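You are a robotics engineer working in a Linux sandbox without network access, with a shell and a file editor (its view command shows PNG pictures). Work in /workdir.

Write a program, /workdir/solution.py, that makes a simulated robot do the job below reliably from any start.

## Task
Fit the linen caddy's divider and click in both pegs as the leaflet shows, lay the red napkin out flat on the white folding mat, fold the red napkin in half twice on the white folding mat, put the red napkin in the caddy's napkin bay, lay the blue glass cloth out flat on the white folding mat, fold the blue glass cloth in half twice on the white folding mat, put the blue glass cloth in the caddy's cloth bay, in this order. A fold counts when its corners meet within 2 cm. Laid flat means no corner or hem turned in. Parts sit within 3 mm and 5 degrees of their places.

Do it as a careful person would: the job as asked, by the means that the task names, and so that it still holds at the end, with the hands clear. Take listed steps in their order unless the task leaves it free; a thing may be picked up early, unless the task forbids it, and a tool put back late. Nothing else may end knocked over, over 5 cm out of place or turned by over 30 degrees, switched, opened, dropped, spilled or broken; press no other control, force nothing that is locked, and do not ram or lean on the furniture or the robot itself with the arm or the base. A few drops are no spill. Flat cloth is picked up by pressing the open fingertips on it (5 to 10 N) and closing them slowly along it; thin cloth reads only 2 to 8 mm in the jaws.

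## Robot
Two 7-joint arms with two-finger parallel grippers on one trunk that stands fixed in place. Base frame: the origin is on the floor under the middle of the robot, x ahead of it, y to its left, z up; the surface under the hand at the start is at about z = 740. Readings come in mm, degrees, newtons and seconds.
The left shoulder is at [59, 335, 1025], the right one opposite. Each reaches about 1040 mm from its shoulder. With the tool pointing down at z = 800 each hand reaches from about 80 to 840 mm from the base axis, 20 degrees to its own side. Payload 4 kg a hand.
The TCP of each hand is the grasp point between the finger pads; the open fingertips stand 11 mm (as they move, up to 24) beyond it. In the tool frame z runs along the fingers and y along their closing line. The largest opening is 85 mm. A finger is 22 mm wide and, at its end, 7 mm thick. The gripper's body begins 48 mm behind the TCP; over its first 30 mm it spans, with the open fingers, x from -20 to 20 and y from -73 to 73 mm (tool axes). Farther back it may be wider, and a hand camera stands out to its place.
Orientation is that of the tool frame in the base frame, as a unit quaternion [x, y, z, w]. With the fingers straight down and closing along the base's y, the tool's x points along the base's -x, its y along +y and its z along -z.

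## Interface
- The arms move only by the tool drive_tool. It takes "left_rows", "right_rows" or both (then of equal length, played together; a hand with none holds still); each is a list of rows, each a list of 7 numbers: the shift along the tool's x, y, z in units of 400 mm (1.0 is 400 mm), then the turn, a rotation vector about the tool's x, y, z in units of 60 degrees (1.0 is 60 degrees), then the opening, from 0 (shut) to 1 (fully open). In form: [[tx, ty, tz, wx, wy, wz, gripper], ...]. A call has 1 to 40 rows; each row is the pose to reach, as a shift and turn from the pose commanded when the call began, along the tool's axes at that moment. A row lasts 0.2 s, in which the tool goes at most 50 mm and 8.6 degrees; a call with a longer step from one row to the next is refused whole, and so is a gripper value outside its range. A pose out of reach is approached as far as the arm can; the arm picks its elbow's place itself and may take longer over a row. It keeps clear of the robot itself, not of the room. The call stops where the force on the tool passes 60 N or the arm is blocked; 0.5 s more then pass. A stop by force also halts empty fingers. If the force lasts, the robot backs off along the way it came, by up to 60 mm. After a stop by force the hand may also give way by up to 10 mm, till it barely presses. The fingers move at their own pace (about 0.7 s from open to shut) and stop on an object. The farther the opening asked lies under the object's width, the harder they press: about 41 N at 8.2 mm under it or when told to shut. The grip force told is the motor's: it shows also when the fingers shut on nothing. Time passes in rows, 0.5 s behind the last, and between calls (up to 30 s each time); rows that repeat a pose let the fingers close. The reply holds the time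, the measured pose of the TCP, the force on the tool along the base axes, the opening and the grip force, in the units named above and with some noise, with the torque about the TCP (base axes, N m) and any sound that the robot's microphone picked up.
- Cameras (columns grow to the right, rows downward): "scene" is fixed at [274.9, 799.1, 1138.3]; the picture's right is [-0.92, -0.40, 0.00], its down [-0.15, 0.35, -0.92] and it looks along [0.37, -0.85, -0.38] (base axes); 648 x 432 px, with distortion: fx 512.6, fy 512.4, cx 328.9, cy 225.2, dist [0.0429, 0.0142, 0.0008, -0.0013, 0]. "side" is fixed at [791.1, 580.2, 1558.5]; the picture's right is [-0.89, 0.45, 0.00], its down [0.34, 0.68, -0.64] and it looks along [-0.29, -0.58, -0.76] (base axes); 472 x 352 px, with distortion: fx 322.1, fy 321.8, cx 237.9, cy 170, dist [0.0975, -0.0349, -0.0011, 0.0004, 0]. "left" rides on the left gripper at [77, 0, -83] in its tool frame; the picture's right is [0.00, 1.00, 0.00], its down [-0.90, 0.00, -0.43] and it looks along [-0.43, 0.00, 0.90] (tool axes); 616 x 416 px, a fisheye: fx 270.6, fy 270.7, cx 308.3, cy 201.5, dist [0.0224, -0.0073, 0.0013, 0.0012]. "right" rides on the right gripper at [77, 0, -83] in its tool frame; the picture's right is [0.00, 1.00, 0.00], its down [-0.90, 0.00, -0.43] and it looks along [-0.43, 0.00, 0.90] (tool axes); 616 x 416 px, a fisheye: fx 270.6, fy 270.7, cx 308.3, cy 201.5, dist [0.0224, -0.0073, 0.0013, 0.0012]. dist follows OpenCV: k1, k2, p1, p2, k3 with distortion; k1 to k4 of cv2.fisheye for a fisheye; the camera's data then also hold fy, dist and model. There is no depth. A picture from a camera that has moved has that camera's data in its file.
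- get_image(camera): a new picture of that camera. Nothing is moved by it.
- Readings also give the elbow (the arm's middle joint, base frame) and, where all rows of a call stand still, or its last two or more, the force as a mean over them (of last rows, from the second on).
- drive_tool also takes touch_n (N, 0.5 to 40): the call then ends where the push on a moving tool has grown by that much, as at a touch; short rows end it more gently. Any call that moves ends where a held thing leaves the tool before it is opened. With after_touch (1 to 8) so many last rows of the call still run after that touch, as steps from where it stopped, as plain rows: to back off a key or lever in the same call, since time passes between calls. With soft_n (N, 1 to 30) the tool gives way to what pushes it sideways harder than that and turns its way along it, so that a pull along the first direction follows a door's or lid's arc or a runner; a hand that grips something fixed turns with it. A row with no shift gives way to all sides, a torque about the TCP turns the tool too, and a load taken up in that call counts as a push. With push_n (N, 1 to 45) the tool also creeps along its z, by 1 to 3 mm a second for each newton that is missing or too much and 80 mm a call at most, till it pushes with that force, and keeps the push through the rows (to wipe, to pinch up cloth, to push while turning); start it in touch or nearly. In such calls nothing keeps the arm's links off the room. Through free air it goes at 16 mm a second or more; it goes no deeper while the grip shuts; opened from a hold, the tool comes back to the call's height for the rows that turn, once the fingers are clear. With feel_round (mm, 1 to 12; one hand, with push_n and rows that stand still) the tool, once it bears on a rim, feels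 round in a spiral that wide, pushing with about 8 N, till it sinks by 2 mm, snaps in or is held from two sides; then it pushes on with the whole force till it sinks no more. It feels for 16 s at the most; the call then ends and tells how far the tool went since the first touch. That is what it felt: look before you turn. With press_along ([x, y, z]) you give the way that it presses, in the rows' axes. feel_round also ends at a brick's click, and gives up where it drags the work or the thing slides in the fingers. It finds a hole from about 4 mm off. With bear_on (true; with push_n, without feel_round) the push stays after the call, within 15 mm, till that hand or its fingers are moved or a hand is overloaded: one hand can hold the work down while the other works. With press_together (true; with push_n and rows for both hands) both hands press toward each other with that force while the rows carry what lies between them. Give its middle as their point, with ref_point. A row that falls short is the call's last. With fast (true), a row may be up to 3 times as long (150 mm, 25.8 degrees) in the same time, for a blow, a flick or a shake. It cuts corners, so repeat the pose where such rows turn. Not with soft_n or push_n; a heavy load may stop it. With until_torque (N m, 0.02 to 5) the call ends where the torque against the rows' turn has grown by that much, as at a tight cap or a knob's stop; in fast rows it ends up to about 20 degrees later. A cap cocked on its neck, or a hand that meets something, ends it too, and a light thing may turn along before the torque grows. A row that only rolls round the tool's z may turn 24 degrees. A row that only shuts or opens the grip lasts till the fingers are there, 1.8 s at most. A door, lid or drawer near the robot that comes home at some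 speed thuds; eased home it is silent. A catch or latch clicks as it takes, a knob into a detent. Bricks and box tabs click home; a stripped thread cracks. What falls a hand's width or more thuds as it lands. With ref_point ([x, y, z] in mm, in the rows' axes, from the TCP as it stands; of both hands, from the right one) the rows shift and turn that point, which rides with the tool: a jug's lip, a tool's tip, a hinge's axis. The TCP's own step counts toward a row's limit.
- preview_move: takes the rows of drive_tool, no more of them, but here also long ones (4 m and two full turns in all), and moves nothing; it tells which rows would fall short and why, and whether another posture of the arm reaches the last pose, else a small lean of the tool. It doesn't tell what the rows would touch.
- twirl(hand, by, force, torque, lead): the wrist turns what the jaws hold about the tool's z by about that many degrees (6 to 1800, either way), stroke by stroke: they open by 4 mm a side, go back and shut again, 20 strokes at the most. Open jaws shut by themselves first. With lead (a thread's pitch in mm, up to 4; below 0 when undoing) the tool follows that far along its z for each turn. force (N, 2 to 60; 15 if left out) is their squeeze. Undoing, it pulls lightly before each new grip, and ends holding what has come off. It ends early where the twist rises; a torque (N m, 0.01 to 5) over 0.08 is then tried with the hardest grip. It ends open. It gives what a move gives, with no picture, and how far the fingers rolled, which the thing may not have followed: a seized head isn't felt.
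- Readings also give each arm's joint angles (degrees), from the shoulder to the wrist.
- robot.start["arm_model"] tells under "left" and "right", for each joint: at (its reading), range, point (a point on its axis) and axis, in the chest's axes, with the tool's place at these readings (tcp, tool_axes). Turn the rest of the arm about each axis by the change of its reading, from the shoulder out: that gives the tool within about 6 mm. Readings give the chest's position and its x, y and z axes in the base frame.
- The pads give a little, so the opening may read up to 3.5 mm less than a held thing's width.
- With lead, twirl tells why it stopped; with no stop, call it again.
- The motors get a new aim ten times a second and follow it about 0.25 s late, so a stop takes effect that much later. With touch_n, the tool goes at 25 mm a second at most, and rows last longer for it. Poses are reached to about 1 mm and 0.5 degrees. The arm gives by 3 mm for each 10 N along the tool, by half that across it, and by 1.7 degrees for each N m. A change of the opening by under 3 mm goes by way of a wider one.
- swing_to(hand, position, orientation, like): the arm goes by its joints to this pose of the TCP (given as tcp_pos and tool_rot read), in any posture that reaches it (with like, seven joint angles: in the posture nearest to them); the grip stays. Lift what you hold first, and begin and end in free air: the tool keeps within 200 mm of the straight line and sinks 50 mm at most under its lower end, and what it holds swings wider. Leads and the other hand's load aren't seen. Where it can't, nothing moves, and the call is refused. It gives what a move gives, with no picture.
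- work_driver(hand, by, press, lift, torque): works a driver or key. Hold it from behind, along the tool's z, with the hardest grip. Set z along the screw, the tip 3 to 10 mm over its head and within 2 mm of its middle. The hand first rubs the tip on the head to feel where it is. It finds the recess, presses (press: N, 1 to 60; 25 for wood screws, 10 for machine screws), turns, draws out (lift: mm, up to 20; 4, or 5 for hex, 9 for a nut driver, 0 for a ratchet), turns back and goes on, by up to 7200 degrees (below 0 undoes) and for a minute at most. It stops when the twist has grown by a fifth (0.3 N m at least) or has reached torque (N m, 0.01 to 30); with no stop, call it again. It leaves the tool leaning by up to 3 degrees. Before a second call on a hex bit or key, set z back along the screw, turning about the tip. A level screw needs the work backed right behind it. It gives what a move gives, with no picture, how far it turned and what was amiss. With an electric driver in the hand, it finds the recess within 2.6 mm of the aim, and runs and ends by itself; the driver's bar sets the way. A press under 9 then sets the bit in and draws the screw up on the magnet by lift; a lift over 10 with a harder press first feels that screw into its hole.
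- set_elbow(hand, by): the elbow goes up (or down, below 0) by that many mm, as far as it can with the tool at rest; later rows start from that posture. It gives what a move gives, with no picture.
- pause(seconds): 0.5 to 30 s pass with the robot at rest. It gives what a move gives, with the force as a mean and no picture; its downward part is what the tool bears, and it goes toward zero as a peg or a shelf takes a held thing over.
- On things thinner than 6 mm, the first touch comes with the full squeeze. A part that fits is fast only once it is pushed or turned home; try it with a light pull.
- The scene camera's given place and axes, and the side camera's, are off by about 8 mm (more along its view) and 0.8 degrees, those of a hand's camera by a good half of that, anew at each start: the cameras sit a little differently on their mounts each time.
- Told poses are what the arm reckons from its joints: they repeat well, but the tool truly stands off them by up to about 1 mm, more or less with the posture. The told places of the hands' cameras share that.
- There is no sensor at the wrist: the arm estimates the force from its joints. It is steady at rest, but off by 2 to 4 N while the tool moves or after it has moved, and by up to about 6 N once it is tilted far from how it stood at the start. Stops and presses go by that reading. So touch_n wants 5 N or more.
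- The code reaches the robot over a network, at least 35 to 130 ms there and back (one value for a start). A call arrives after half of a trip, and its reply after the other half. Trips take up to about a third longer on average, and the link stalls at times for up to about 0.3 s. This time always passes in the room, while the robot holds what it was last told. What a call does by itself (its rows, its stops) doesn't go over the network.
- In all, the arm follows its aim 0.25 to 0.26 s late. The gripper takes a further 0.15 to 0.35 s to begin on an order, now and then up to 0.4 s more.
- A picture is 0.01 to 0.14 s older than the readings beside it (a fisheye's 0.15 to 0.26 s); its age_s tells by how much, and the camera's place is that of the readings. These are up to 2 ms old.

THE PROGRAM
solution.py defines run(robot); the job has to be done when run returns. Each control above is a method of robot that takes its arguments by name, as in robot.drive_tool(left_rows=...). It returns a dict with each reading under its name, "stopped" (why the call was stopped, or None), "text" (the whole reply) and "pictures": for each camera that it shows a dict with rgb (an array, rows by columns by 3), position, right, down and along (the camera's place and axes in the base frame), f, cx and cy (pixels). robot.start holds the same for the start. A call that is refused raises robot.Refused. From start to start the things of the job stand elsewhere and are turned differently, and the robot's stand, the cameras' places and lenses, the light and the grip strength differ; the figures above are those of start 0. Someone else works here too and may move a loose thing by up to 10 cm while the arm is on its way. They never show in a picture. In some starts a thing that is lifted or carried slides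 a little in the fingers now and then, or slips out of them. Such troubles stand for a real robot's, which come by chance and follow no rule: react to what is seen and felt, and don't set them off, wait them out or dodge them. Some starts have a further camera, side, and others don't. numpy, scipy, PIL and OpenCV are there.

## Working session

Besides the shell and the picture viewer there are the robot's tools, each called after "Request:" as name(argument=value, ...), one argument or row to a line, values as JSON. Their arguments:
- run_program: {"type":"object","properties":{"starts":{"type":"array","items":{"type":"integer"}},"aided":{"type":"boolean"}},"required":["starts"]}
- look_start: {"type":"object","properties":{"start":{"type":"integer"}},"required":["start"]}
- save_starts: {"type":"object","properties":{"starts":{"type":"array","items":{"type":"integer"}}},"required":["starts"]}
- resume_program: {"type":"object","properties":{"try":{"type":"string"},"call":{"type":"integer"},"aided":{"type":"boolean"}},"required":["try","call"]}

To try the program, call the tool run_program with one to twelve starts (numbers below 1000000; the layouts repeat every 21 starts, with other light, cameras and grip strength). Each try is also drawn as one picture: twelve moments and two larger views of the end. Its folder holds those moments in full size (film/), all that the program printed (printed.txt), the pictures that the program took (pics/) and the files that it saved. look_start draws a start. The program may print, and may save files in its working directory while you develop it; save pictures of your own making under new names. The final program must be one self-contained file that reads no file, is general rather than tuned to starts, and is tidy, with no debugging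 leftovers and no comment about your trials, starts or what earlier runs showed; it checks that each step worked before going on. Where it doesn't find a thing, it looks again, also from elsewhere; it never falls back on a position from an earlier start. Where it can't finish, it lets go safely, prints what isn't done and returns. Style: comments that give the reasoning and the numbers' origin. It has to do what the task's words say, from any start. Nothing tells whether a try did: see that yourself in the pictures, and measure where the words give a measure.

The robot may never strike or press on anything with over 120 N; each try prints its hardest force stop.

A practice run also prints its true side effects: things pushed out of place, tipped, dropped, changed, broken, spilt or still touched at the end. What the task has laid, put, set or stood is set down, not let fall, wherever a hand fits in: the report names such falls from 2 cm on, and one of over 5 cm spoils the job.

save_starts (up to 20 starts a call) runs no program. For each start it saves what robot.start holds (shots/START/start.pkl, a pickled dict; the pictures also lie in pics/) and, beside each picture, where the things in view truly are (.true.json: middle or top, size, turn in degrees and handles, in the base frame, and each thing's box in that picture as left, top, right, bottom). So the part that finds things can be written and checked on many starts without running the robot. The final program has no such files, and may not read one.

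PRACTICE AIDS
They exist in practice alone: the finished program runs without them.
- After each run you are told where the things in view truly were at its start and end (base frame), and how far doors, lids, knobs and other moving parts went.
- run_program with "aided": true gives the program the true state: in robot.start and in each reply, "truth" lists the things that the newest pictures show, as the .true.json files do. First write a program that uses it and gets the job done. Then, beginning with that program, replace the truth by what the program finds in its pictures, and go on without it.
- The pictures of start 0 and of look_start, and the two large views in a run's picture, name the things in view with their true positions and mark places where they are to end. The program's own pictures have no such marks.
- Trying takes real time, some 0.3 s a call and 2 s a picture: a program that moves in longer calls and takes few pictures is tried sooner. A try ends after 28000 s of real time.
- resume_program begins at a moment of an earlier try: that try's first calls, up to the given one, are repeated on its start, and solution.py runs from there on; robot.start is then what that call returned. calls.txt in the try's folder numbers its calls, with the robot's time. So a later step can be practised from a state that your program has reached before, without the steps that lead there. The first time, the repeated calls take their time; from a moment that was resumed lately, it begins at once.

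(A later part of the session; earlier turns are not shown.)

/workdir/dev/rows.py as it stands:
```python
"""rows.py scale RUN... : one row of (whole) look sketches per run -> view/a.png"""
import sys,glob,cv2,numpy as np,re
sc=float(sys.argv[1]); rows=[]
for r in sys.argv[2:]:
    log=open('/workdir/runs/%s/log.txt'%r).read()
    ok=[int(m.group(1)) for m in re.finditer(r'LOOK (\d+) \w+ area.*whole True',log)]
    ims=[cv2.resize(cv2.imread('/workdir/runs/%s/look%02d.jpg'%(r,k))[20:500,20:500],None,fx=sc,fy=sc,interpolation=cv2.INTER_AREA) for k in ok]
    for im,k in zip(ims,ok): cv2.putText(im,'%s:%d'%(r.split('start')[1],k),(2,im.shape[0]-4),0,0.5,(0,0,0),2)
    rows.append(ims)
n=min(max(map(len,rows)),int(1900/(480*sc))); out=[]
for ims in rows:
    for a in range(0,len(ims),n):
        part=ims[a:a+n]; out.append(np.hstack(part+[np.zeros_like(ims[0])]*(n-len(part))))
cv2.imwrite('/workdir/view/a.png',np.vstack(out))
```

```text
truly, at the end (base frame, mm): caddy divider middle [738.0, -37.0, 779.0], turned -89.0 degrees; red marker peg middle [790.0, 111.0, 754.0], turned -141.0 degrees; blue marker peg middle [710.0, 89.0, 754.0], turned 102.0 degrees; red napkin middle [448.0, -328.0, 759.0], its own corners [[470.0, -340.0, 741.0], [372.0, -249.0, 741.0], [367.0, -292.0, 741.0], [442.0, -376.0, 741.0]], 26% lying open; white folding mat top [498.0, -35.0, 742.0], turned 90.0 degrees; caddy's napkin bay top [485.0, 56.0, 749.0], turned -133.0 degrees; blue glass cloth middle [493.0, -54.0, 746.0], its own corners [[367.0, -200.0, 743.0], [385.0, 39.0, 745.0], [597.0, 103.0, 743.0], [648.0, -163.0, 743.0]], 84% lying open; caddy's cloth bay top [341.0, 189.0, 747.0], turned -133.0 degrees; descaler carton middle [439.0, 540.0, 749.0], turned -4.0 degrees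; test strip case middle [564.0, 545.0, 748.0], turned 5.0 degrees; brown mailer right inner wall middle [462.0, 652.0, 741.0], turned to 0.0 degrees (shut 90.0, open 0.0); brown mailer right wall top middle [462.0, 689.0, 741.0], turned to 0.0 degrees (shut 90.0, open 0.0); brown mailer right outer wall middle [462.0, 727.0, 741.0], turned to -0.0 degrees (shut 90.0, open 0.0); brown mailer right back ear middle [549.0, 741.0, 741.0], turned to 0.0 degrees (shut 90.0, open 0.0); brown mailer right front ear middle [375.0, 741.0, 741.0], turned to -0.0 degrees (shut 90.0, open 0.0); brown mailer right lid wing middle [637.0, 748.0, 741.0], turned to 0.0 degrees (shut 90.0, open 0.0)
truly, parts that move: brown mailer right inner wall turns from 90 (shut) to 0 (open) degrees: 0 at the start, 0 to 0 on the way, 0 at the end; brown mailer right wall top turns from 90 (shut) to 0 (open) degrees: 0 at the start, 0 to 0 on the way, 0 at the end; brown mailer right outer wall turns from 90 (shut) to 0 (open) degrees: -0 at the start, -0 to -0 on the way, -0 at the end; brown mailer right front ear turns from 90 (shut) to 0 (open) degrees: -0 at the start, -0 to -0 on the way, -0 at the end; brown mailer right back ear turns from 90 (shut) to 0 (open) degrees: 0 at the start, 0 to 0 on the way, 0 at the end; brown mailer right lid wing turns from 90 (shut) to 0 (open) degrees: 0 at the start, 0 to 0 on the way, 0 at the end; brown mailer back wall turns from 90 (shut) to 0 (open) degrees: -0 at the start, -0 to -0 on the way, -0 at the end; brown mailer front wall turns from 90 (shut) to 0 (open) degrees: 0 at the start, 0 to 0 on the way, 0 at the end

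start 927: the program ran to its end; ended at 346 s after 183 calls; force stops 0; side effects: none; picture: runs/048_start927/film.png
truly, at the start (base frame, mm): caddy divider middle [685.0, -76.0, 779.0], turned -94.0 degrees; red marker peg middle [747.0, -62.0, 754.0], turned 161.0 degrees; blue marker peg middle [669.0, 115.0, 754.0], turned 66.0 degrees; red napkin middle [398.0, -328.0, 759.0], its own corners [[420.0, -340.0, 741.0], [323.0, -248.0, 741.0], [317.0, -292.0, 741.0], [392.0, -376.0, 741.0]], 25% lying open; white folding mat top [448.0, -35.0, 742.0], turned 90.0 degrees; caddy's napkin bay top [389.0, 253.0, 744.0], turned 90.0 degrees; blue glass cloth middle [541.0, -462.0, 762.0], its own corners [[471.0, -461.0, 743.0], [511.0, -524.0, 741.0], [593.0, -514.0, 741.0], [527.0, -440.0, 741.0]], 23% lying open; caddy's cloth bay top [585.0, 253.0, 744.0], turned 90.0 degrees; linen caddy middle [487.0, 266.0, 760.0], turned 0.0 degrees; parts holder middle [668.0, -74.0, 754.0], turned -94.0 degrees
truly, at the end (base frame, mm): caddy divider middle [685.0, -76.0, 779.0], turned -94.0 degrees; red marker peg middle [747.0, -62.0, 754.0], turned 161.0 degrees; blue marker peg middle [669.0, 115.0, 754.0], turned 66.0 degrees; red napkin middle [378.0, -188.0, 754.0], its own corners [[481.0, -287.0, 758.0], [358.0, -126.0, 743.0], [409.0, -275.0, 743.0], [353.0, -64.0, 743.0]], 27% lying open; white folding mat top [448.0, -35.0, 742.0], turned 90.0 degrees; caddy's napkin bay top [385.0, 242.0, 744.0], turned 92.0 degrees; blue glass cloth middle [541.0, -462.0, 762.0], its own corners [[471.0, -461.0, 743.0], [511.0, -524.0, 741.0], [593.0, -514.0, 741.0], [527.0, -440.0, 741.0]], 23% lying open; caddy's cloth bay top [581.0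, 249.0, 744.0], turned 92.0 degrees; test strip case middle [514.0, 545.0, 748.0], turned 5.0 degrees; descaler carton middle [389.0, 540.0, 749.0], turned -4.0 degrees; brown mailer right inner wall middle [412.0, 652.0, 741.0], turned to 0.0 degrees (shut 90.0, open 0.0); brown mailer right wall top middle [412.0, 689.0, 741.0], turned to 0.0 degrees (shut 90.0, open 0.0); brown mailer right outer wall middle [412.0, 727.0, 741.0], turned to -0.0 degrees (shut 90.0, open 0.0); brown mailer right back ear middle [499.0, 741.0, 741.0], turned to 0.0 degrees (shut 90.0, open 0.0); brown mailer right lid wing middle [587.0, 748.0, 741.0], turned to 0.0 degrees (shut 90.0, open 0.0); brown mailer right front ear middle [325.0, 741.0, 741.0], turned to -0.0 degrees (shut 90.0, open 0.0)
truly, parts that move: brown mailer right inner wall turns from 90 (shut) to 0 (open) degrees: 0 at the start, 0 to 0 on the way, 0 at the end; brown mailer right wall top turns from 90 (shut) to 0 (open) degrees: 0 at the start, 0 to 0 on the way, 0 at the end; brown mailer right outer wall turns from 90 (shut) to 0 (open) degrees: -0 at the start, -0 to -0 on the way, -0 at the end; brown mailer right back ear turns from 90 (shut) to 0 (open) degrees: 0 at the start, 0 to 0 on the way, 0 at the end; brown mailer right lid wing turns from 90 (shut) to 0 (open) degrees: 0 at the start, 0 to 0 on the way, 0 at the end; brown mailer right front ear turns from 90 (shut) to 0 (open) degrees: -0 at the start, -0 to -0 on the way, -0 at the end

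start 951: the program ran to its end; ended at 305 s after 143 calls; force stops 0; side effects: none; picture: runs/048_start951/film.png
truly, at the start (base frame, mm): caddy divider middle [720.0, -19.0, 779.0], turned -89.0 degrees; red marker peg middle [789.0, 11.0, 754.0], turned 161.0 degrees; blue marker peg middle [796.0, -65.0, 754.0], turned -132.0 degrees; red napkin middle [448.0, -328.0, 759.0], its own corners [[470.0, -340.0, 741.0], [372.0, -248.0, 741.0], [367.0, -292.0, 741.0], [442.0, -377.0, 741.0]], 25% lying open; white folding mat top [497.0, -35.0, 742.0], turned 90.0 degrees; caddy's napkin bay top [439.0, 253.0, 744.0], turned 90.0 degrees; blue glass cloth middle [591.0, -462.0, 762.0], its own corners [[521.0, -461.0, 743.0], [560.0, -524.0, 741.0], [642.0, -514.0, 741.0], [577.0, -440.0, 741.0]], 23% lying open; caddy's cloth bay top [635.0, 253.0, 744.0], turned 90.0 degrees; descaler carton middle [439.0, 540.0, 749.0], turned -4.0 degrees; brown mailer right inner wall middle [462.0, 652.0, 741.0], turned to 0.0 degrees (shut 90.0, open 0.0); test strip case middle [564.0, 545.0, 748.0], turned 5.0 degrees; brown mailer right wall top middle [462.0, 689.0, 741.0], turned to 0.0 degrees (shut 90.0, open 0.0); brown mailer right outer wall middle [462.0, 727.0, 741.0], turned to -0.0 degrees (shut 90.0, open 0.0); brown mailer right front ear middle [375.0, 741.0, 741.0], turned to -0.0 degrees (shut 90.0, open 0.0); brown mailer right back ear middle [549.0, 741.0, 741.0], turned to 0.0 degrees (shut 90.0, open 0.0); brown mailer right lid wing middle [637.0, 747.0, 741.0], turned to 0.0 degrees (shut 90.0, open 0.0)
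truly, at the end (base frame, mm): caddy divider middle [720.0, -19.0, 779.0], turned -89.0 degrees; red marker peg middle [789.0, 11.0, 754.0], turned 161.0 degrees; blue marker peg middle [796.0, -65.0, 754.0], turned -132.0 degrees; red napkin middle [448.0, -328.0, 759.0], its own corners [[470.0, -340.0, 741.0], [372.0, -249.0, 741.0], [367.0, -292.0, 741.0], [442.0, -377.0, 741.0]], 26% lying open; white folding mat top [497.0, -35.0, 742.0], turned 90.0 degrees; caddy's napkin bay top [439.0, 253.0, 744.0], turned 90.0 degrees; blue glass cloth middle [424.0, -8.0, 747.0], its own corners [[354.0, -160.0, 743.0], [350.0, -148.0, 746.0], [359.0, 148.0, 754.0], [374.0, 138.0, 746.0]], 51% lying open; caddy's cloth bay top [635.0, 253.0, 744.0], turned 90.0 degrees; descaler carton middle [439.0, 540.0, 749.0], turned -4.0 degrees; test strip case middle [564.0, 545.0, 748.0], turned 5.0 degrees; brown mailer right inner wall middle [462.0, 652.0, 741.0], turned to 0.0 degrees (shut 90.0, open 0.0); brown mailer right wall top middle [462.0, 689.0, 741.0], turned to 0.0 degrees (shut 90.0, open 0.0); brown mailer right outer wall middle [462.0, 727.0, 741.0], turned to -0.0 degrees (shut 90.0, open 0.0); brown mailer right front ear middle [375.0, 741.0, 741.0], turned to -0.0 degrees (shut 90.0, open 0.0); linen caddy middle [537.0, 265.0, 760.0], turned 0.0 degrees; brown mailer right lid wing middle [637.0, 747.0, 741.0], turned to 0.0 degrees (shut 90.0, open 0.0)
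truly, parts that move: brown mailer right inner wall turns from 90 (shut) to 0 (open) degrees: 0 at the start, 0 to 0 on the way, 0 at the end; brown mailer right wall top turns from 90 (shut) to 0 (open) degrees: 0 at the start, 0 to 0 on the way, 0 at the end; brown mailer right outer wall turns from 90 (shut) to 0 (open) degrees: -0 at the start, -0 to -0 on the way, -0 at the end; brown mailer right front ear turns from 90 (shut) to 0 (open) degrees: -0 at the start, -0 to -0 on the way, -0 at the end; brown mailer right back ear turns from 90 (shut) to 0 (open) degrees: 0 at the start, 0 to 0 on the way, 0 at the end; brown mailer right lid wing turns from 90 (shut) to 0 (open) degrees: 0 at the start, 0 to 0 on the way, 0 at the end

start 974: the program ran to its end; ended at 337 s after 159 calls; force stops 0; side effects: none; picture: runs/048_start974/film.png
truly, at the start (base frame, mm): caddy divider middle [718.0, -96.0, 779.0], turned -89.0 degrees; red marker peg middle [721.0, -231.0, 754.0], turned 170.0 degrees; blue marker peg middle [798.0, -93.0, 754.0], turned -102.0 degrees; red napkin middle [448.0, -378.0, 759.0], its own corners [[470.0, -390.0, 741.0], [373.0, -298.0, 741.0], [367.0, -342.0, 741.0], [442.0, -426.0, 741.0]], 25% lying open; white folding mat top [498.0, -85.0, 742.0], turned 90.0 degrees; caddy's napkin bay top [439.0, 203.0, 744.0], turned 90.0 degrees; blue glass cloth middle [591.0, -512.0, 762.0], its own corners [[521.0, -511.0, 743.0], [561.0, -574.0, 741.0], [643.0, -564.0, 741.0], [577.0, -490.0, 741.0]], 23% lying open; caddy's cloth bay top [635.0, 203.0, 744.0], turned 90.0 degrees; linen caddy middle [537.0, 216.0, 760.0], turned 0.0 degrees; parts holder middle [701.0, -97.0, 754.0], turned -89.0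 degrees
truly, at the end (base frame, mm): caddy divider middle [718.0, -96.0, 779.0], turned -89.0 degrees; red marker peg middle [721.0, -231.0, 754.0], turned 170.0 degrees; blue marker peg middle [798.0, -93.0, 754.0], turned -102.0 degrees; red napkin middle [465.0, -121.0, 752.0], its own corners [[487.0, -82.0, 748.0], [462.0, -316.0, 751.0], [626.0, -96.0, 751.0], [451.0, 49.0, 749.0]], 64% lying open; white folding mat top [498.0, -85.0, 742.0], turned 90.0 degrees; caddy's napkin bay top [440.0, 204.0, 744.0], turned 90.0 degrees; blue glass cloth middle [591.0, -512.0, 762.0], its own corners [[521.0, -511.0, 743.0], [561.0, -574.0, 741.0], [643.0, -564.0, 741.0], [577.0, -490.0, 741.0]], 23% lying open; caddy's cloth bay top [636.0, 205.0, 744.0], turned 90.0 degrees; descaler carton middle [439.0, 490.0, 749.0], turned -4.0 degrees; brown mailer right inner wall middle [462.0, 602.0, 741.0], turned to 0.0 degrees (shut 90.0, open 0.0); test strip case middle [564.0, 495.0, 748.0], turned 5.0 degrees; brown mailer right wall top middle [462.0, 639.0, 741.0], turned to 0.0 degrees (shut 90.0, open 0.0); brown mailer right outer wall middle [462.0, 677.0, 741.0], turned to -0.0 degrees (shut 90.0, open 0.0); brown mailer right back ear middle [549.0, 691.0, 741.0], turned to 0.0 degrees (shut 90.0, open 0.0); brown mailer right front ear middle [375.0, 691.0, 741.0], turned to -0.0 degrees (shut 90.0, open 0.0); brown mailer right lid wing middle [637.0, 698.0, 741.0], turned to 0.0 degrees (shut 90.0, open 0.0)
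truly, parts that move: brown mailer right inner wall turns from 90 (shut) to 0 (open) degrees: 0 at the start, 0 to 0 on the way, 0 at the end; brown mailer right wall top turns from 90 (shut) to 0 (open) degrees: 0 at the start, 0 to 0 on the way, 0 at the end; brown mailer right outer wall turns from 90 (shut) to 0 (open) degrees: -0 at the start, -0 to -0 on the way, -0 at the end; brown mailer right back ear turns from 90 (shut) to 0 (open) degrees: 0 at the start, 0 to 0 on the way, 0 at the end; brown mailer right front ear turns from 90 (shut) to 0 (open) degrees: -0 at the start, -0 to -0 on the way, -0 at the end; brown mailer right lid wing turns from 90 (shut) to 0 (open) degrees: 0 at the start, 0 to 0 on the way, 0 at the end

start 1000: the program ran to its end; ended at 461 s after 218 calls; force stops 0; side effects: none; picture: runs/048_start1000/film.png
truly, at the start (base frame, mm): caddy divider middle [687.0, -114.0, 779.0], turned -94.0 degrees; red marker peg middle [701.0, -278.0, 754.0], turned -161.0 degrees; blue marker peg middle [740.0, -220.0, 754.0], turned 172.0 degrees; red napkin middle [398.0, -428.0, 759.0], its own corners [[420.0, -440.0, 741.0], [322.0, -348.0, 741.0], [317.0, -392.0, 741.0], [392.0, -477.0, 741.0]], 25% lying open; white folding mat top [447.0, -135.0, 742.0], turned 90.0 degrees; caddy's napkin bay top [389.0, 153.0, 744.0], turned 90.0 degrees; blue glass cloth middle [541.0, -562.0, 762.0], its own corners [[471.0, -561.0, 743.0], [510.0, -624.0, 741.0], [592.0, -614.0, 741.0], [527.0, -540.0, 741.0]], 23% lying open; caddy's cloth bay top [585.0, 153.0, 744.0], turned 90.0 degrees; linen caddy middle [487.0, 165.0, 760.0], turned 0.0 degrees; parts holder middle [670.0, -113.0, 754.0], turned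 -94.0 degrees
truly, at the end (base frame, mm): caddy divider middle [687.0, -114.0, 779.0], turned -94.0 degrees; red marker peg middle [701.0, -278.0, 754.0], turned -161.0 degrees; blue marker peg middle [740.0, -220.0, 754.0], turned 172.0 degrees; red napkin middle [400.0, -428.0, 757.0], its own corners [[420.0, -440.0, 741.0], [324.0, -349.0, 741.0], [317.0, -392.0, 741.0], [392.0, -477.0, 741.0]], 26% lying open; white folding mat top [447.0, -135.0, 742.0], turned 90.0 degrees; caddy's napkin bay top [389.0, 153.0, 744.0], turned 90.0 degrees; blue glass cloth middle [597.0, 158.0, 755.0], its own corners [[652.0, 229.0, 745.0], [657.0, 199.0, 750.0], [647.0, 206.0, 773.0], [663.0, 215.0, 767.0]], 24% lying open; caddy's cloth bay top [585.0, 153.0, 744.0], turned 90.0 degrees; linen caddy middle [487.0, 166.0, 760.0], turned 0.0 degrees; test strip case middle [514.0, 445.0, 748.0], turned 5.0 degrees; descaler carton middle [389.0, 440.0, 749.0], turned -4.0 degrees; parts holder middle [670.0, -113.0, 754.0], turned -94.0 degrees
truly, parts that move: brown mailer right inner wall turns from 90 (shut) to 0 (open) degrees: 0 at the start, 0 to 0 on the way, 0 at the end; brown mailer right wall top turns from 90 (shut) to 0 (open) degrees: 0 at the start, 0 to 0 on the way, 0 at the end; brown mailer right outer wall turns from 90 (shut) to 0 (open) degrees: -0 at the start, -0 to -0 on the way, -0 at the end; brown mailer right back ear turns from 90 (shut) to 0 (open) degrees: 0 at the start, 0 to 0 on the way, 0 at the end; brown mailer right lid wing turns from 90 (shut) to 0 (open) degrees: 0 at the start, 0 to 0 on the way, 0 at the end; brown mailer right front ear turns from 90 (shut) to 0 (open) degrees: -0 at the start, -0 to -0 on the way, -0 at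 the end
```

```bash
cd /workdir; for s in 758 780 804 827; do echo "=== $s"; grep -E "^(red|blue)|MOVE|pinched|Laying|SETBACK|ONCE|TWICE|STOWED|flat\?|STROKE|LOOK|held|lays|hanging|put_down|SHORT" runs/048_start$s/log.txt | cut -c1-200; done
```

```text
=== 758
red {'short': 10, 'back': 6, 'drag_x': -30, 'until': 330, 'tipW': 30, 'wider': 9, 'press': 14, 'xcost': 0, 'stow': 'spine', 'spineW': 44, 'second': [(0, 36, 3, 45, 10, 5), (0, 45, 3.5, 30, 22, 5)], 'w
LOOK 1 red area 0.25 box [161.7 186.3] whole True
 MOVE drag [0.8] [('c3', 43, 33, 'z-1')]
  pinched [('r', 'W42', 'lean0', 2.3)]  r:c0[9, -31, -15] r:c3[-36, -10, -14]
LOOK 2 red area 0.32 box [147.  249.9] whole False
LOOK 3 red area 0.34 box [146.5 263.8] whole True
 MOVE pair 0.54 [0.95, 0.6] [('c1', -3, 0, 'z2'), ('c3', 97, -30, 'z1')]
  pinched [('l', 'W30', 'lean0', 0.8), ('r', 'W48', 'lean0', 3.2)]  l:c1[-5, 0, 6] r:c3[-28, 52, -14]
  pinched [('l', 'W39', 'lean0', 1.6)]  l:c1[-8, -1, 13]
 249:0.0 260:-0.1 269:-0.4 279:0.7 289:1.6 298:2.4 308:3.7  TRUTH hanging span 301 t=104 [[-1, -106, 256], [0, 150, 341], [-21, 11, 154], [-11, -182, 230]] open 0.18 top 353 d [270, 234, 208, 80, 157,
  held 22 misses [33.4 33.4]
  lays [(0, 8.0), (180, 23.0)] flip to -1.0 False
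LOOK 4 red area 0.56 box [294.7 239.2] whole True
 MOVE pair 0.69 [0.8, 0.6] [('c1', -7, -9, 'z6'), ('c0', 84, 47, 'z1')]
  pinched [('l', 'W42', 'lean0', 2.0), ('r', 'W48', 'lean0', 2.3)]  l:c1[-3, -1, 3] r:c0[-49, -60, -15]
 257:0.0 267:0.5 275:0.9 285:2.1 295:3.3  TRUTH hanging span 289 t=144 [[10, -85, 229], [-1, 149, 326], [-32, 11, 145], [-6, -205, 251]] open 0.2 top 344 d [254, 229, 242, 123, 135, 362]
  held 13 misses [12.4 12.4]
  lays [(0, 16.0), (180, 51.0)] flip to -1.0 False
LOOK 5 red area 0.60 box [261.3 279.5] whole True
 MOVE pair 0.70 [0.8, 0.93] [('c1', 10, -10, 'z3'), ('c2', 0, 0, 'z16')]
  pinched [('l', 'W42', 'lean0', 8.1), ('r', 'W30', 'lean0', 1.6)]  l:c1[-13, -3, -1] r:c2[2, 1, 15]
 231:0.0 242:0.5 251:1.9 260:5.7  TRUTH hanging span 251 t=182 [[-54, 95, 71], [-1, 116, 333], [0, -136, 338], [11, -121, 55]] open 0.08 top 344 d [268, 253, 283, 227, 357, 366]
  held 22 misses [16.7 16.7]
  lays [(0, 8.0), (180, 21.0)] flip to 1.0 False
LOOK 6 red area 0.89 box [290.9 291.6] whole True
  flat? gaps [5.7 0.6 1.4 3.7] waves 26 short 32 area 0.89
 MOVE pair 0.70 [0.95, 0.95] [('c0', 1, 6, 'z15'), ('c3', -3, 2, 'z1')]
  pinched [('l', 'W30', 'lean0', 1.6), ('r', 'W30', 'lean-7', 1.6)]  l:c0[7, -5, -3] r:c3[-2, 5, -8]
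 259:0.0 268:1.1 277:2.1 286:4.9  TRUTH hanging span 278 t=220 [[-5, 142, 319], [19, 112, 58], [-2, -157, 49], [-6, -135, 320]] open 0.05 top 339 d [263, 271, 271, 278, 403, 361]
  held 12 misses [0.3 0.3]
  lays [(0, 16.0), (180, 134.0)] flip to 1.0 True
LOOK 7 red area 0.98 box [299.  300.6] whole True
  flat? gaps [ 4.   0.  14.2  7.9] waves 17 short 7 area 0.98
 STROKE [ 152.6 -144.2] 14.174349130626245
LOOK 8 red area 0.98 box [292.  302.9] whole True
  flat? gaps [ 4.8  0.9 18.7  5.9] waves 15 short 9 area 0.98
 MOVE pair 0.70 [0.95, 0.95] [('c1', -3, 2, 'z2'), ('c2', -3, 0, 'z5')]
  pinched [('l', 'W30', 'lean0', 1.6), ('r', 'W30', 'lean-7', 0.0)]  l:c1[4, 0, 4] r:c2[0, 5, -9]
  pinched [('r', 'W39', 'lean-8', 0.0)]  r:c2[1, 3, -10]
  pinched [('r', 'W48', 'lean-7', 0.0)]  r:c2[0, 1, -11]
Laying out the red cloth: the fingers missed the cloth.
LOOK 9 red area 0.98 box [294.  301.6] whole True
  flat? gaps [11.9  0.6 15.5  6.3] waves 14 short 5 area 0.98
 MOVE pair 0.61 [0.95, 0.95] [('c0', -4, -12, 'z-1'), ('c3', 8, -4, 'z12')]
  pinched [('l', 'W30', 'lean0', 0.0), ('r', 'W30', 'lean0', 1.6)]  l:c0[3, 21, -8] r:c3[-6, 0, 18]
  pinched [('l', 'W39', 'lean0', 1.6)]  l:c0[8, 0, 15]
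 284:0.0 289:3.9  TRUTH hanging span 283 t=322 [[-1, 162, 335], [-2, 120, 63], [-16, -162, 56], [-1, -144, 345]] open 0.07 top 345 d [275, 283, 289, 307, 428, 386]
  held 12 misses [4.8 4.8]
  lays [(0, 116.0), (180, 34.0)] flip to -1.0 True
LOOK 10 red area 0.99 box [312.9 297.5] whole True
  flat? gaps [ 7.2  0.7 10.8  1.1] waves 15 short 3 area 0.99
SETBACK the red cloth won't lie flat
=== 780
blue {'short': 10, 'back': 6, 'drag_x': 90, 'until': 330, 'tipW': 30, 'wider': 9, 'press': 14, 'xcost': 0, 'stow': 'spine', 'spineW': 44, 'second': [(0, 44, 3.5, 45, 14, 5), (0, 45, 3.5, 30, 22, 5)], 
LOOK 1 blue area 0.22 box [173.9 149.7] whole True
 MOVE drag [0.8] [('c1', 7, 7, 'z-1')]
  pinched [('r', 'W42', 'lean0', 2.6)]  r:c1[-2, 5, -8]
LOOK 2 blue area 0.39 box [135.5 296.4] whole True
 MOVE pair 0.66 [0.95, 0.73] [('c2', 33, 0, 'z1'), ('c1', 17, 13, 'z-1')]
  pinched [('l', 'W30', 'lean0', 2.0), ('r', 'W44', 'lean0', 2.3)]  l:c2[-3, 14, -13] r:c1[-9, 1, -2]
 257:0.0 268:0.4 277:-0.4 287:-0.1 296:2.1 305:4.3  TRUTH hanging span 298 t=97 [[3, -102, 118], [1, -157, 319], [20, 115, 279], [-22, 141, 142]] open 0.1 top 347 d [208, 276, 145, 246, 271, 348]
  held 13 misses [48.3  8.3]
  lays [(0, 11.0), (180, 56.0)] flip to -1.0 False
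LOOK 3 blue area 0.76 box [317.3 244.2] whole True
 MOVE pair 0.87 [0.8, 0.95] [('c3', -1, 0, 'z1'), ('c0', 10, 15, 'z1')]
  pinched [('l', 'W42', 'lean0', 2.3), ('r', 'W30', 'lean-7', 2.0)]  l:c3[-1, -1, 0] r:c0[-19, 1, -7]
 247:0.0 257:0.3 267:2.6 273:7.3  TRUTH hanging span 262 t=130 [[-4, -115, 332], [-16, -144, 75], [-2, 147, 72], [0, 131, 325]] open 0.07 top 338 d [258, 292, 253, 247, 369, 372]
  held 13 misses [12.7 27.3]
  lays [(0, 11.0), (180, 44.0)] flip to 1.0 False
LOOK 4 blue area 1.01 box [284.4 307.2] whole True
  flat? gaps [ 2.8  3.9  1.7 12.8] waves 18 short 23 area 1.01
 MOVE pair 0.70 [0.95, 0.95] [('c1', 3, -3, 'z17'), ('c0', 6, -9, 'z26')]
  pinched [('l', 'W30', 'lean0', 2.0), ('r', 'W30', 'lean0', 1.7)]  l:c1[-3, 0, 5] r:c0[-18, 0, 18]
 257:0.0 267:2.2 273:5.4  TRUTH hanging span 265 t=174 [[-1, -130, 349], [-3, 130, 327], [12, 130, 48], [9, -118, 57]] open 0.06 top 349 d [261, 279, 249, 292, 398, 367]
  held 12 misses [13.8 26.2]
  lays [(0, 11.0), (180, 144.0)] flip to 1.0 True
Laying out the blue cloth: the arms would not reach.
SHORT [('left hand out of reach, approached as far as the arm can', 'row 6 (row 6: joint 6, 7 at its end (1 is at the shoulder); short by 15.0 mm and 8.0 degrees)')] {'l': [-4, 51, -110, 109, 76, 112,
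  put_down: stopped in row 7 (left hand): the arm was blocked; the commanded pose is now the measured one
SHORT [('left hand out of reach, approached as far as the arm can', 'row 4 (row 4: joint 6, 7 at its end (1 is at the shoulder); short by 16.0 mm and 0.0 degrees)')] {'l': [-2, 53, -113, 107, 77, 117,
SHORT [('left hand out of reach, approached as far as the arm can', 'row 1 (row 1: joint 6, 7 at its end (1 is at the shoulder); short by 1.0 mm and 6.0 degrees)')] {'r': [16, 30, 20, 116, -54, 52, -4
SHORT [('left hand out of reach, approached as far as the arm can', 'row 1 (row 1: joint 6, 7 at its end (1 is at the shoulder); short by 1.0 mm and 6.0 degrees)')] {'r': [16, 29, 21, 116, -52, 53, -4
LOOK 5 blue area 0.29 box [105.6 337.2] whole True
 MOVE pair 0.48 [0.7, 0.8] [('c2', 23, 19, 'z6'), ('c0', -4, -1, 'z5')]
  pinched [('l', 'W45', 'lean3', 2.6), ('r', 'W42', 'lean0', 2.0)]  l:c2[22, -2, 4] r:c0[-1, 0, 7]
 333:0.0 344:0.1 353:1.0 363:-0.3 373:-0.3 383:0.3 393:0.7 403:1.1  TRUTH hanging span 399 t=231 [[0, -206, 331], [15, -30, 178], [0, 222, 319], [-4, 34, 170]] open 0.14 top 345 d [233, 290, 239, 289,
  held 17 misses [153.3 113.3]
  lays [(0, 6.0), (180, 50.0)] flip to 1.0 False
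LOOK 6 blue area 0.50 box [412.  181.6] whole True
 MOVE pair 0.73 [0.7, 0.8] [('c2', -2, -1, 'z1'), ('c3', -1, -5, 'z5')]
  pinched [('l', 'W45', 'lean0', 2.3), ('r', 'W42', 'lean0', 2.3)]  l:c2[-10, 0, 9] r:c3[4, 1, 5]
 212:0.0 222:2.6 229:7.2  TRUTH hanging span 219 t=267 [[-11, -143, 34], [-21, 96, 40], [0, 109, 338], [-1, -117, 328]] open 0.07 top 341 d [240, 299, 227, 295, 395, 359]
  held 14 misses [29.9 69.9]
  lays [(0, 14.0), (180, 35.0)] flip to 1.0 False
LOOK 7 blue area 0.88 box [319.6 248. ] whole True
  flat? gaps [ 2.4  0.9 12.   6.3] waves 12 short 31 area 0.88
 MOVE pair 0.70 [0.95, 0.95] [('c2', 9, 15, 'z12'), ('c1', 33, -20, 'z18')]
  pinched [('l', 'W30', 'lean0', 2.0), ('r', 'W30', 'lean0', 2.0)]  l:c2[18, 0, 5] r:c1[-22, 7, 2]
 285:0.0 294:2.9 301:5.3  TRUTH hanging span 292 t=305 [[7, -168, 88], [8, -149, 312], [0, 160, 315], [-6, 127, 102]] open 0.09 top 333 d [224, 310, 215, 296, 399, 347]
  held 12 misses [41.5  1.5]
  lays [(0, 11.0), (180, 153.0)] flip to 1.0 True
LOOK 8 blue area 0.91 box [320.2 246.3] whole False
LOOK 9 blue area 0.90 box [320.3 246.3] whole True
  flat? gaps [ 1.4  3.2  5.9 11. ] waves 15 short 25 area 0.90
 MOVE pair 0.70 [0.95, 0.95] [('c3', 0, 2, 'z5'), ('c0', -5, -3, 'z1')]
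  pinched [('l', 'W30', 'lean-7', 2.3), ('r', 'W30', 'lean-12', 1.7)]  l:c3[1, -1, 5] r:c0[5, 0, 0]
 279:0.0 286:2.8 295:5.9  TRUTH hanging span 286 t=342 [[0, -148, 325], [-6, -124, 73], [8, 172, 71], [-1, 148, 330]] open 0.07 top 336 d [253, 297, 260, 297, 409, 374]
  held 13 misses [35.8  4.2]
  lays [(0, 11.0), (180, 139.0)] flip to 1.0 True
LOOK 10 blue area 0.99 box [272.7 321.3] whole False
LOOK 11 blue area 0.99 box [272.7 321.3] whole True
  flat? gaps [ 2.   3.8  1.7 13.4] waves 19 short 12 area 0.99
SETBACK the blue cloth won't lie flat
=== 804
red {'short': 10, 'back': 6, 'drag_x': -30, 'until': 330, 'tipW': 35, 'wider': 9, 'press': 14, 'xcost': 0, 'stow': 'spine', 'spineW': 44, 'second': [(0, 52, 4, 45, 18, 5), (0, 50, 4, 30, 26, 5)], 'wip
LOOK 1 red area 0.25 box [162.6 186. ] whole True
 MOVE drag [0.8] [('c3', 44, 34, 'z-1')]
  pinched [('r', 'W42', 'lean0', 2.7)]  r:c0[11, -31, -16] r:c3[-36, -10, -15]
LOOK 2 red area 0.32 box [145.4 262.6] whole False
LOOK 3 red area 0.33 box [143.8 284. ] whole True
 MOVE pair 0.78 [0.8, 0.8] [('c2', 1, -5, 'z19'), ('c3', 80, 45, 'z1')]
  pinched [('l', 'W42', 'lean0', 2.0), ('r', 'W42', 'lean0', 2.7)]  l:c2[-2, 0, 16] r:c3[-47, -40, -15]
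 246:0.0 256:0.4 266:1.9 275:3.1  TRUTH hanging span 269 t=92 [[-32, -99, 215], [19, 2, 112], [-1, 141, 341], [-28, -101, 274]] open 0.13 top 349 d [154, 268, 253, 59, 273, 198]
  held 18 misses [2.5 2.5]
  lays [(0, 14.0), (-180, 32.0)] flip to 1.0 False
LOOK 4 red area 0.54 box [236.2 302.8] whole True
 MOVE pair 0.63 [0.95, 0.82] [('c2', 13, -2, 'z19'), ('c1', 2, -6, 'z0')]
  pinched [('l', 'W35', 'lean0', 2.0), ('r', 'W40', 'lean0', 1.7)]  l:c2[-12, 0, 16] r:c1[7, 0, -1]
 233:0.0 243:1.5 253:0.3 262:2.4 271:6.6  TRUTH hanging span 261 t=132 [[-1, -161, 45], [0, -139, 321], [0, 141, 332], [-9, 106, 72]] open 0.07 top 341 d [276, 281, 262, 269, 417, 350]
  held 12 misses [17.3 17.3]
  lays [(0, 11.0), (-180, 32.0)] flip to 1.0 False
LOOK 5 red area 0.94 box [290.7 299.9] whole True
  flat? gaps [ 1.5 16.   1.5  0.6] waves 13 short 26 area 0.94
 MOVE pair 0.70 [0.95, 0.95] [('c3', 4, -12, 'z22'), ('c0', -6, 0, 'z1')]
  pinched [('l', 'W35', 'lean0', 1.7), ('r', 'W35', 'lean-11', 0.0)]  l:c3[-12, 0, 5] r:c0[5, 26, -9]
  pinched [('r', 'W44', 'lean-12', 0.0)]  r:c0[4, 33, -15]
  pinched [('r', 'W53', 'lean-11', 0.0)]  r:c0[1, 39, -8]
Laying out the red cloth: the fingers missed the cloth.
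LOOK 6 red area 0.92 box [291.5 292.1] whole True
  flat? gaps [ 6.4 15.3  3.7 14.3] waves 19 short 32 area 0.92
 MOVE pair 0.58 [0.95, 0.95] [('c2', 7, 0, 'z20'), ('c1', 10, -8, 'z14')]
  pinched [('l', 'W35', 'lean0', 1.7), ('r', 'W35', 'lean0', 1.7)]  l:c2[-1, 0, 10] r:c1[-6, 0, 9]
 263:0.0 273:1.4 282:3.7  TRUTH hanging span 276 t=206 [[12, -161, 57], [1, -137, 336], [-2, 149, 331], [-1, 97, 60]] open 0.07 top 345 d [280, 287, 275, 259, 414, 362]
  held 12 misses [2.1 2.1]
  lays [(0, 116.0), (-180, 35.0)] flip to -1.0 True
LOOK 7 red area 0.98 box [297.4 298.3] whole True
  flat? gaps [ 7.4  3.4 10.7  2.6] waves 14 short 15 area 0.98
 STROKE [134.7 116.4] 10.741789317817183
LOOK 8 red area 1.00 box [302.7 298.3] whole True
  flat? gaps [ 6.5  2.8 25.3  0.6] waves 18 short 2 area 1.00
 MOVE pair 0.83 [0.95, 0.95] [('c3', 7, 7, 'z1'), ('c0', -3, 3, 'z1')]
  pinched [('l', 'W35', 'lean0', 2.4), ('r', 'W35', 'lean0', 0.7)]  l:c3[-3, 5, -6] r:c0[3, -1, 1]
  pinched [('r', 'W44', 'lean0', 1.7)]  r:c0[0, -1, 10]
 259:0.0 268:1.9 277:4.0  TRUTH hanging span 270 t=265 [[0, -146, 336], [11, -102, 61], [-1, 174, 66], [6, 132, 322]] open 0.06 top 346 d [278, 277, 259, 279, 419, 351]
  held 14 misses [5.6 5.6]
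  lays [(0, 115.0), (-180, 32.0)] flip to -1.0 True
LOOK 9 red area 0.98 box [316.  292.7] whole True
  flat? gaps [ 2.7  7.2  0.8 11.9] waves 18 short 21 area 0.98
 MOVE pair 0.70 [0.95, 0.95] [('c3', 24, -6, 'z11'), ('c0', -6, -3, 'z1')]
  pinched [('l', 'W35', 'lean-8', 2.0), ('r', 'W35', 'lean-12', 0.0)]  l:c3[-10, 1, 4] r:c0[5, 26, -9]
  pinched [('r', 'W44', 'lean-12', 1.4)]  r:c0[12, 2, -7]
 261:0.0 270:-0.1 280:0.3 290:1.9Laying out the red cloth: it slid from the fingers.
  put_down: the left arm finds no way
LOOK 10 red area 0.21 box [167.6 142.9] whole True
SETBACK the red cloth won't lie flat
=== 827
blue {'short': 10, 'back': 6, 'drag_x': 90, 'until': 330, 'tipW': 35, 'wider': 9, 'press': 14, 'xcost': 0, 'stow': 'spine', 'spineW': 58, 'second': [(0, 36, 3, 45, 10, 5), (0, 45, 3.5, 30, 22, 5)], 'w
LOOK 1 blue area 0.22 box [173.6 150. ] whole True
 MOVE drag [0.8] [('c3', 56, -47, 'z-1')]
  pinched [('r', 'W42', 'lean0', 2.9)]  r:c3[-49, 17, -12]
LOOK 2 blue area 0.44 box [167.6 311.8] whole True
 MOVE pair 0.63 [0.95, 0.8] [('c1', 1, -2, 'z13'), ('c3', 78, -40, 'z2')]
  pinched [('l', 'W35', 'lean0', 2.1), ('r', 'W42', 'lean0', 2.5)]  l:c1[-2, 1, 24] r:c3[40, -42, -10]
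 279:0.0 289:1.2 298:0.8 308:0.8 318:1.3 327:2.6 337:3.1  TRUTH hanging span 332 t=93 [[-9, 24, 136], [0, 179, 346], [70, -93, 233], [8, -115, 336]] open 0.28 top 346 d [261, 303, 122, 244, 172, 295]
  held 16 misses [84.3 44.3]
  lays [(0, 4.0), (180, 40.0)] flip to -1.0 False
LOOK 3 blue area 0.46 box [257.3 291.6] whole True
 MOVE pair 0.95 [0.95, 0.95] [('c1', 0, 3, 'z12'), ('c0', -3, 0, 'z7')]
  pinched [('l', 'W35', 'lean0', 1.5), ('r', 'W35', 'lean0', 2.1)]  l:c1[-4, 1, 14] r:c0[0, 1, 10]
 229:0.0 239:-1.4 249:-1.5 259:0.5 268:2.0 276:4.5  TRUTH hanging span 268 t=129 [[-1, -143, 336], [-2, 137, 340], [-15, 110, 37], [9, -133, 34]] open 0.07 top 340 d [281, 304, 245, 302, 392, 408]
  held 12 misses [17.3 22.7]
  lays [(0, 12.0), (180, 23.0)] flip to 1.0 False
LOOK 4 blue area 0.99 box [315.1 275. ] whole True
  flat? gaps [0.5 1.4 0.6 1.3] waves 18 short 24 area 0.99
 MOVE pair 0.70 [0.95, 0.95] [('c1', -3, 0, 'z1'), ('c2', -4, 15, 'z6')]
  pinched [('l', 'W35', 'lean0', 2.5), ('r', 'W35', 'lean0', 1.5)]  l:c1[1, 0, 4] r:c2[21, 4, 9]
 282:0.0 291:3.1  TRUTH hanging span 285 t=166 [[-8, 137, 69], [-2, 143, 330], [9, -134, 343], [5, -163, 83]] open 0.08 top 344 d [261, 278, 261, 301, 386, 394]
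  held 16 misses [37.8  2.2]
  lays [(0, 11.0), (180, 145.0)] flip to 1.0 True
LOOK 5 blue area 1.02 box [276.6 318.7] whole True
  flat? gaps [0.9 0.7 2.7 5.5] waves 15 short 2 area 1.02
 MOVE fold [] [('c2', -3, 0, 'z2'), ('c1', 8, 5, 'z9')]
  pinched [('r', 'W35', 'lean0', 2.1), ('l', 'W35', 'lean-8', 2.1)]  r:c2[5, 0, 8] l:c1[5, 1, 0]
  TRUTH pinched t=198 [[-133, 138, 2], [110, 122, 10], [124, -134, 18], [-122, -169, 1]] open 0.97 top 19 d [244, 257, 250, 308, 375, 373]
LOOK 6 blue area 0.51 box [142.8 317.1] whole False
LOOK 7 blue area 0.51 box [142.6 316.1] whole True
ONCE t=214 sides [125, 301, 130, 303] ERR [((0, 1), [13, -12, 2]), ((3, 2), [0, -1, 3])] z [1, 3, 4, 1] top 20
CHECKPOINT ONCE t 214.1 real 442 cpu 14
 MOVE fold [] [('c3', -2, -1, 'z1'), ('c2', 63, 109, 'z4')]
  pinched [('l', 'W36', 'lean-8', 2.1), ('r', 'W45', 'lean0', 4.4)]  l:c2[1, 0, 0] l:c3[-4, -23, -11] r:c2[-72, -80, -9]
  TRUTH pinched t=240 [[-115, 115, 3], [-105, 96, 3], [-94, -146, 12], [-105, -166, 1]] open 0.46 top 27 d [21, 243, 25, 282, 262, 263]
SETBACK it slid from the fingers
```

```bash
cd /workdir; python3 dev/rows.py 0.36 048_start758 048_start780 048_start804 048_start827 048_start853 048_start879
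```

```text
(no output)
```

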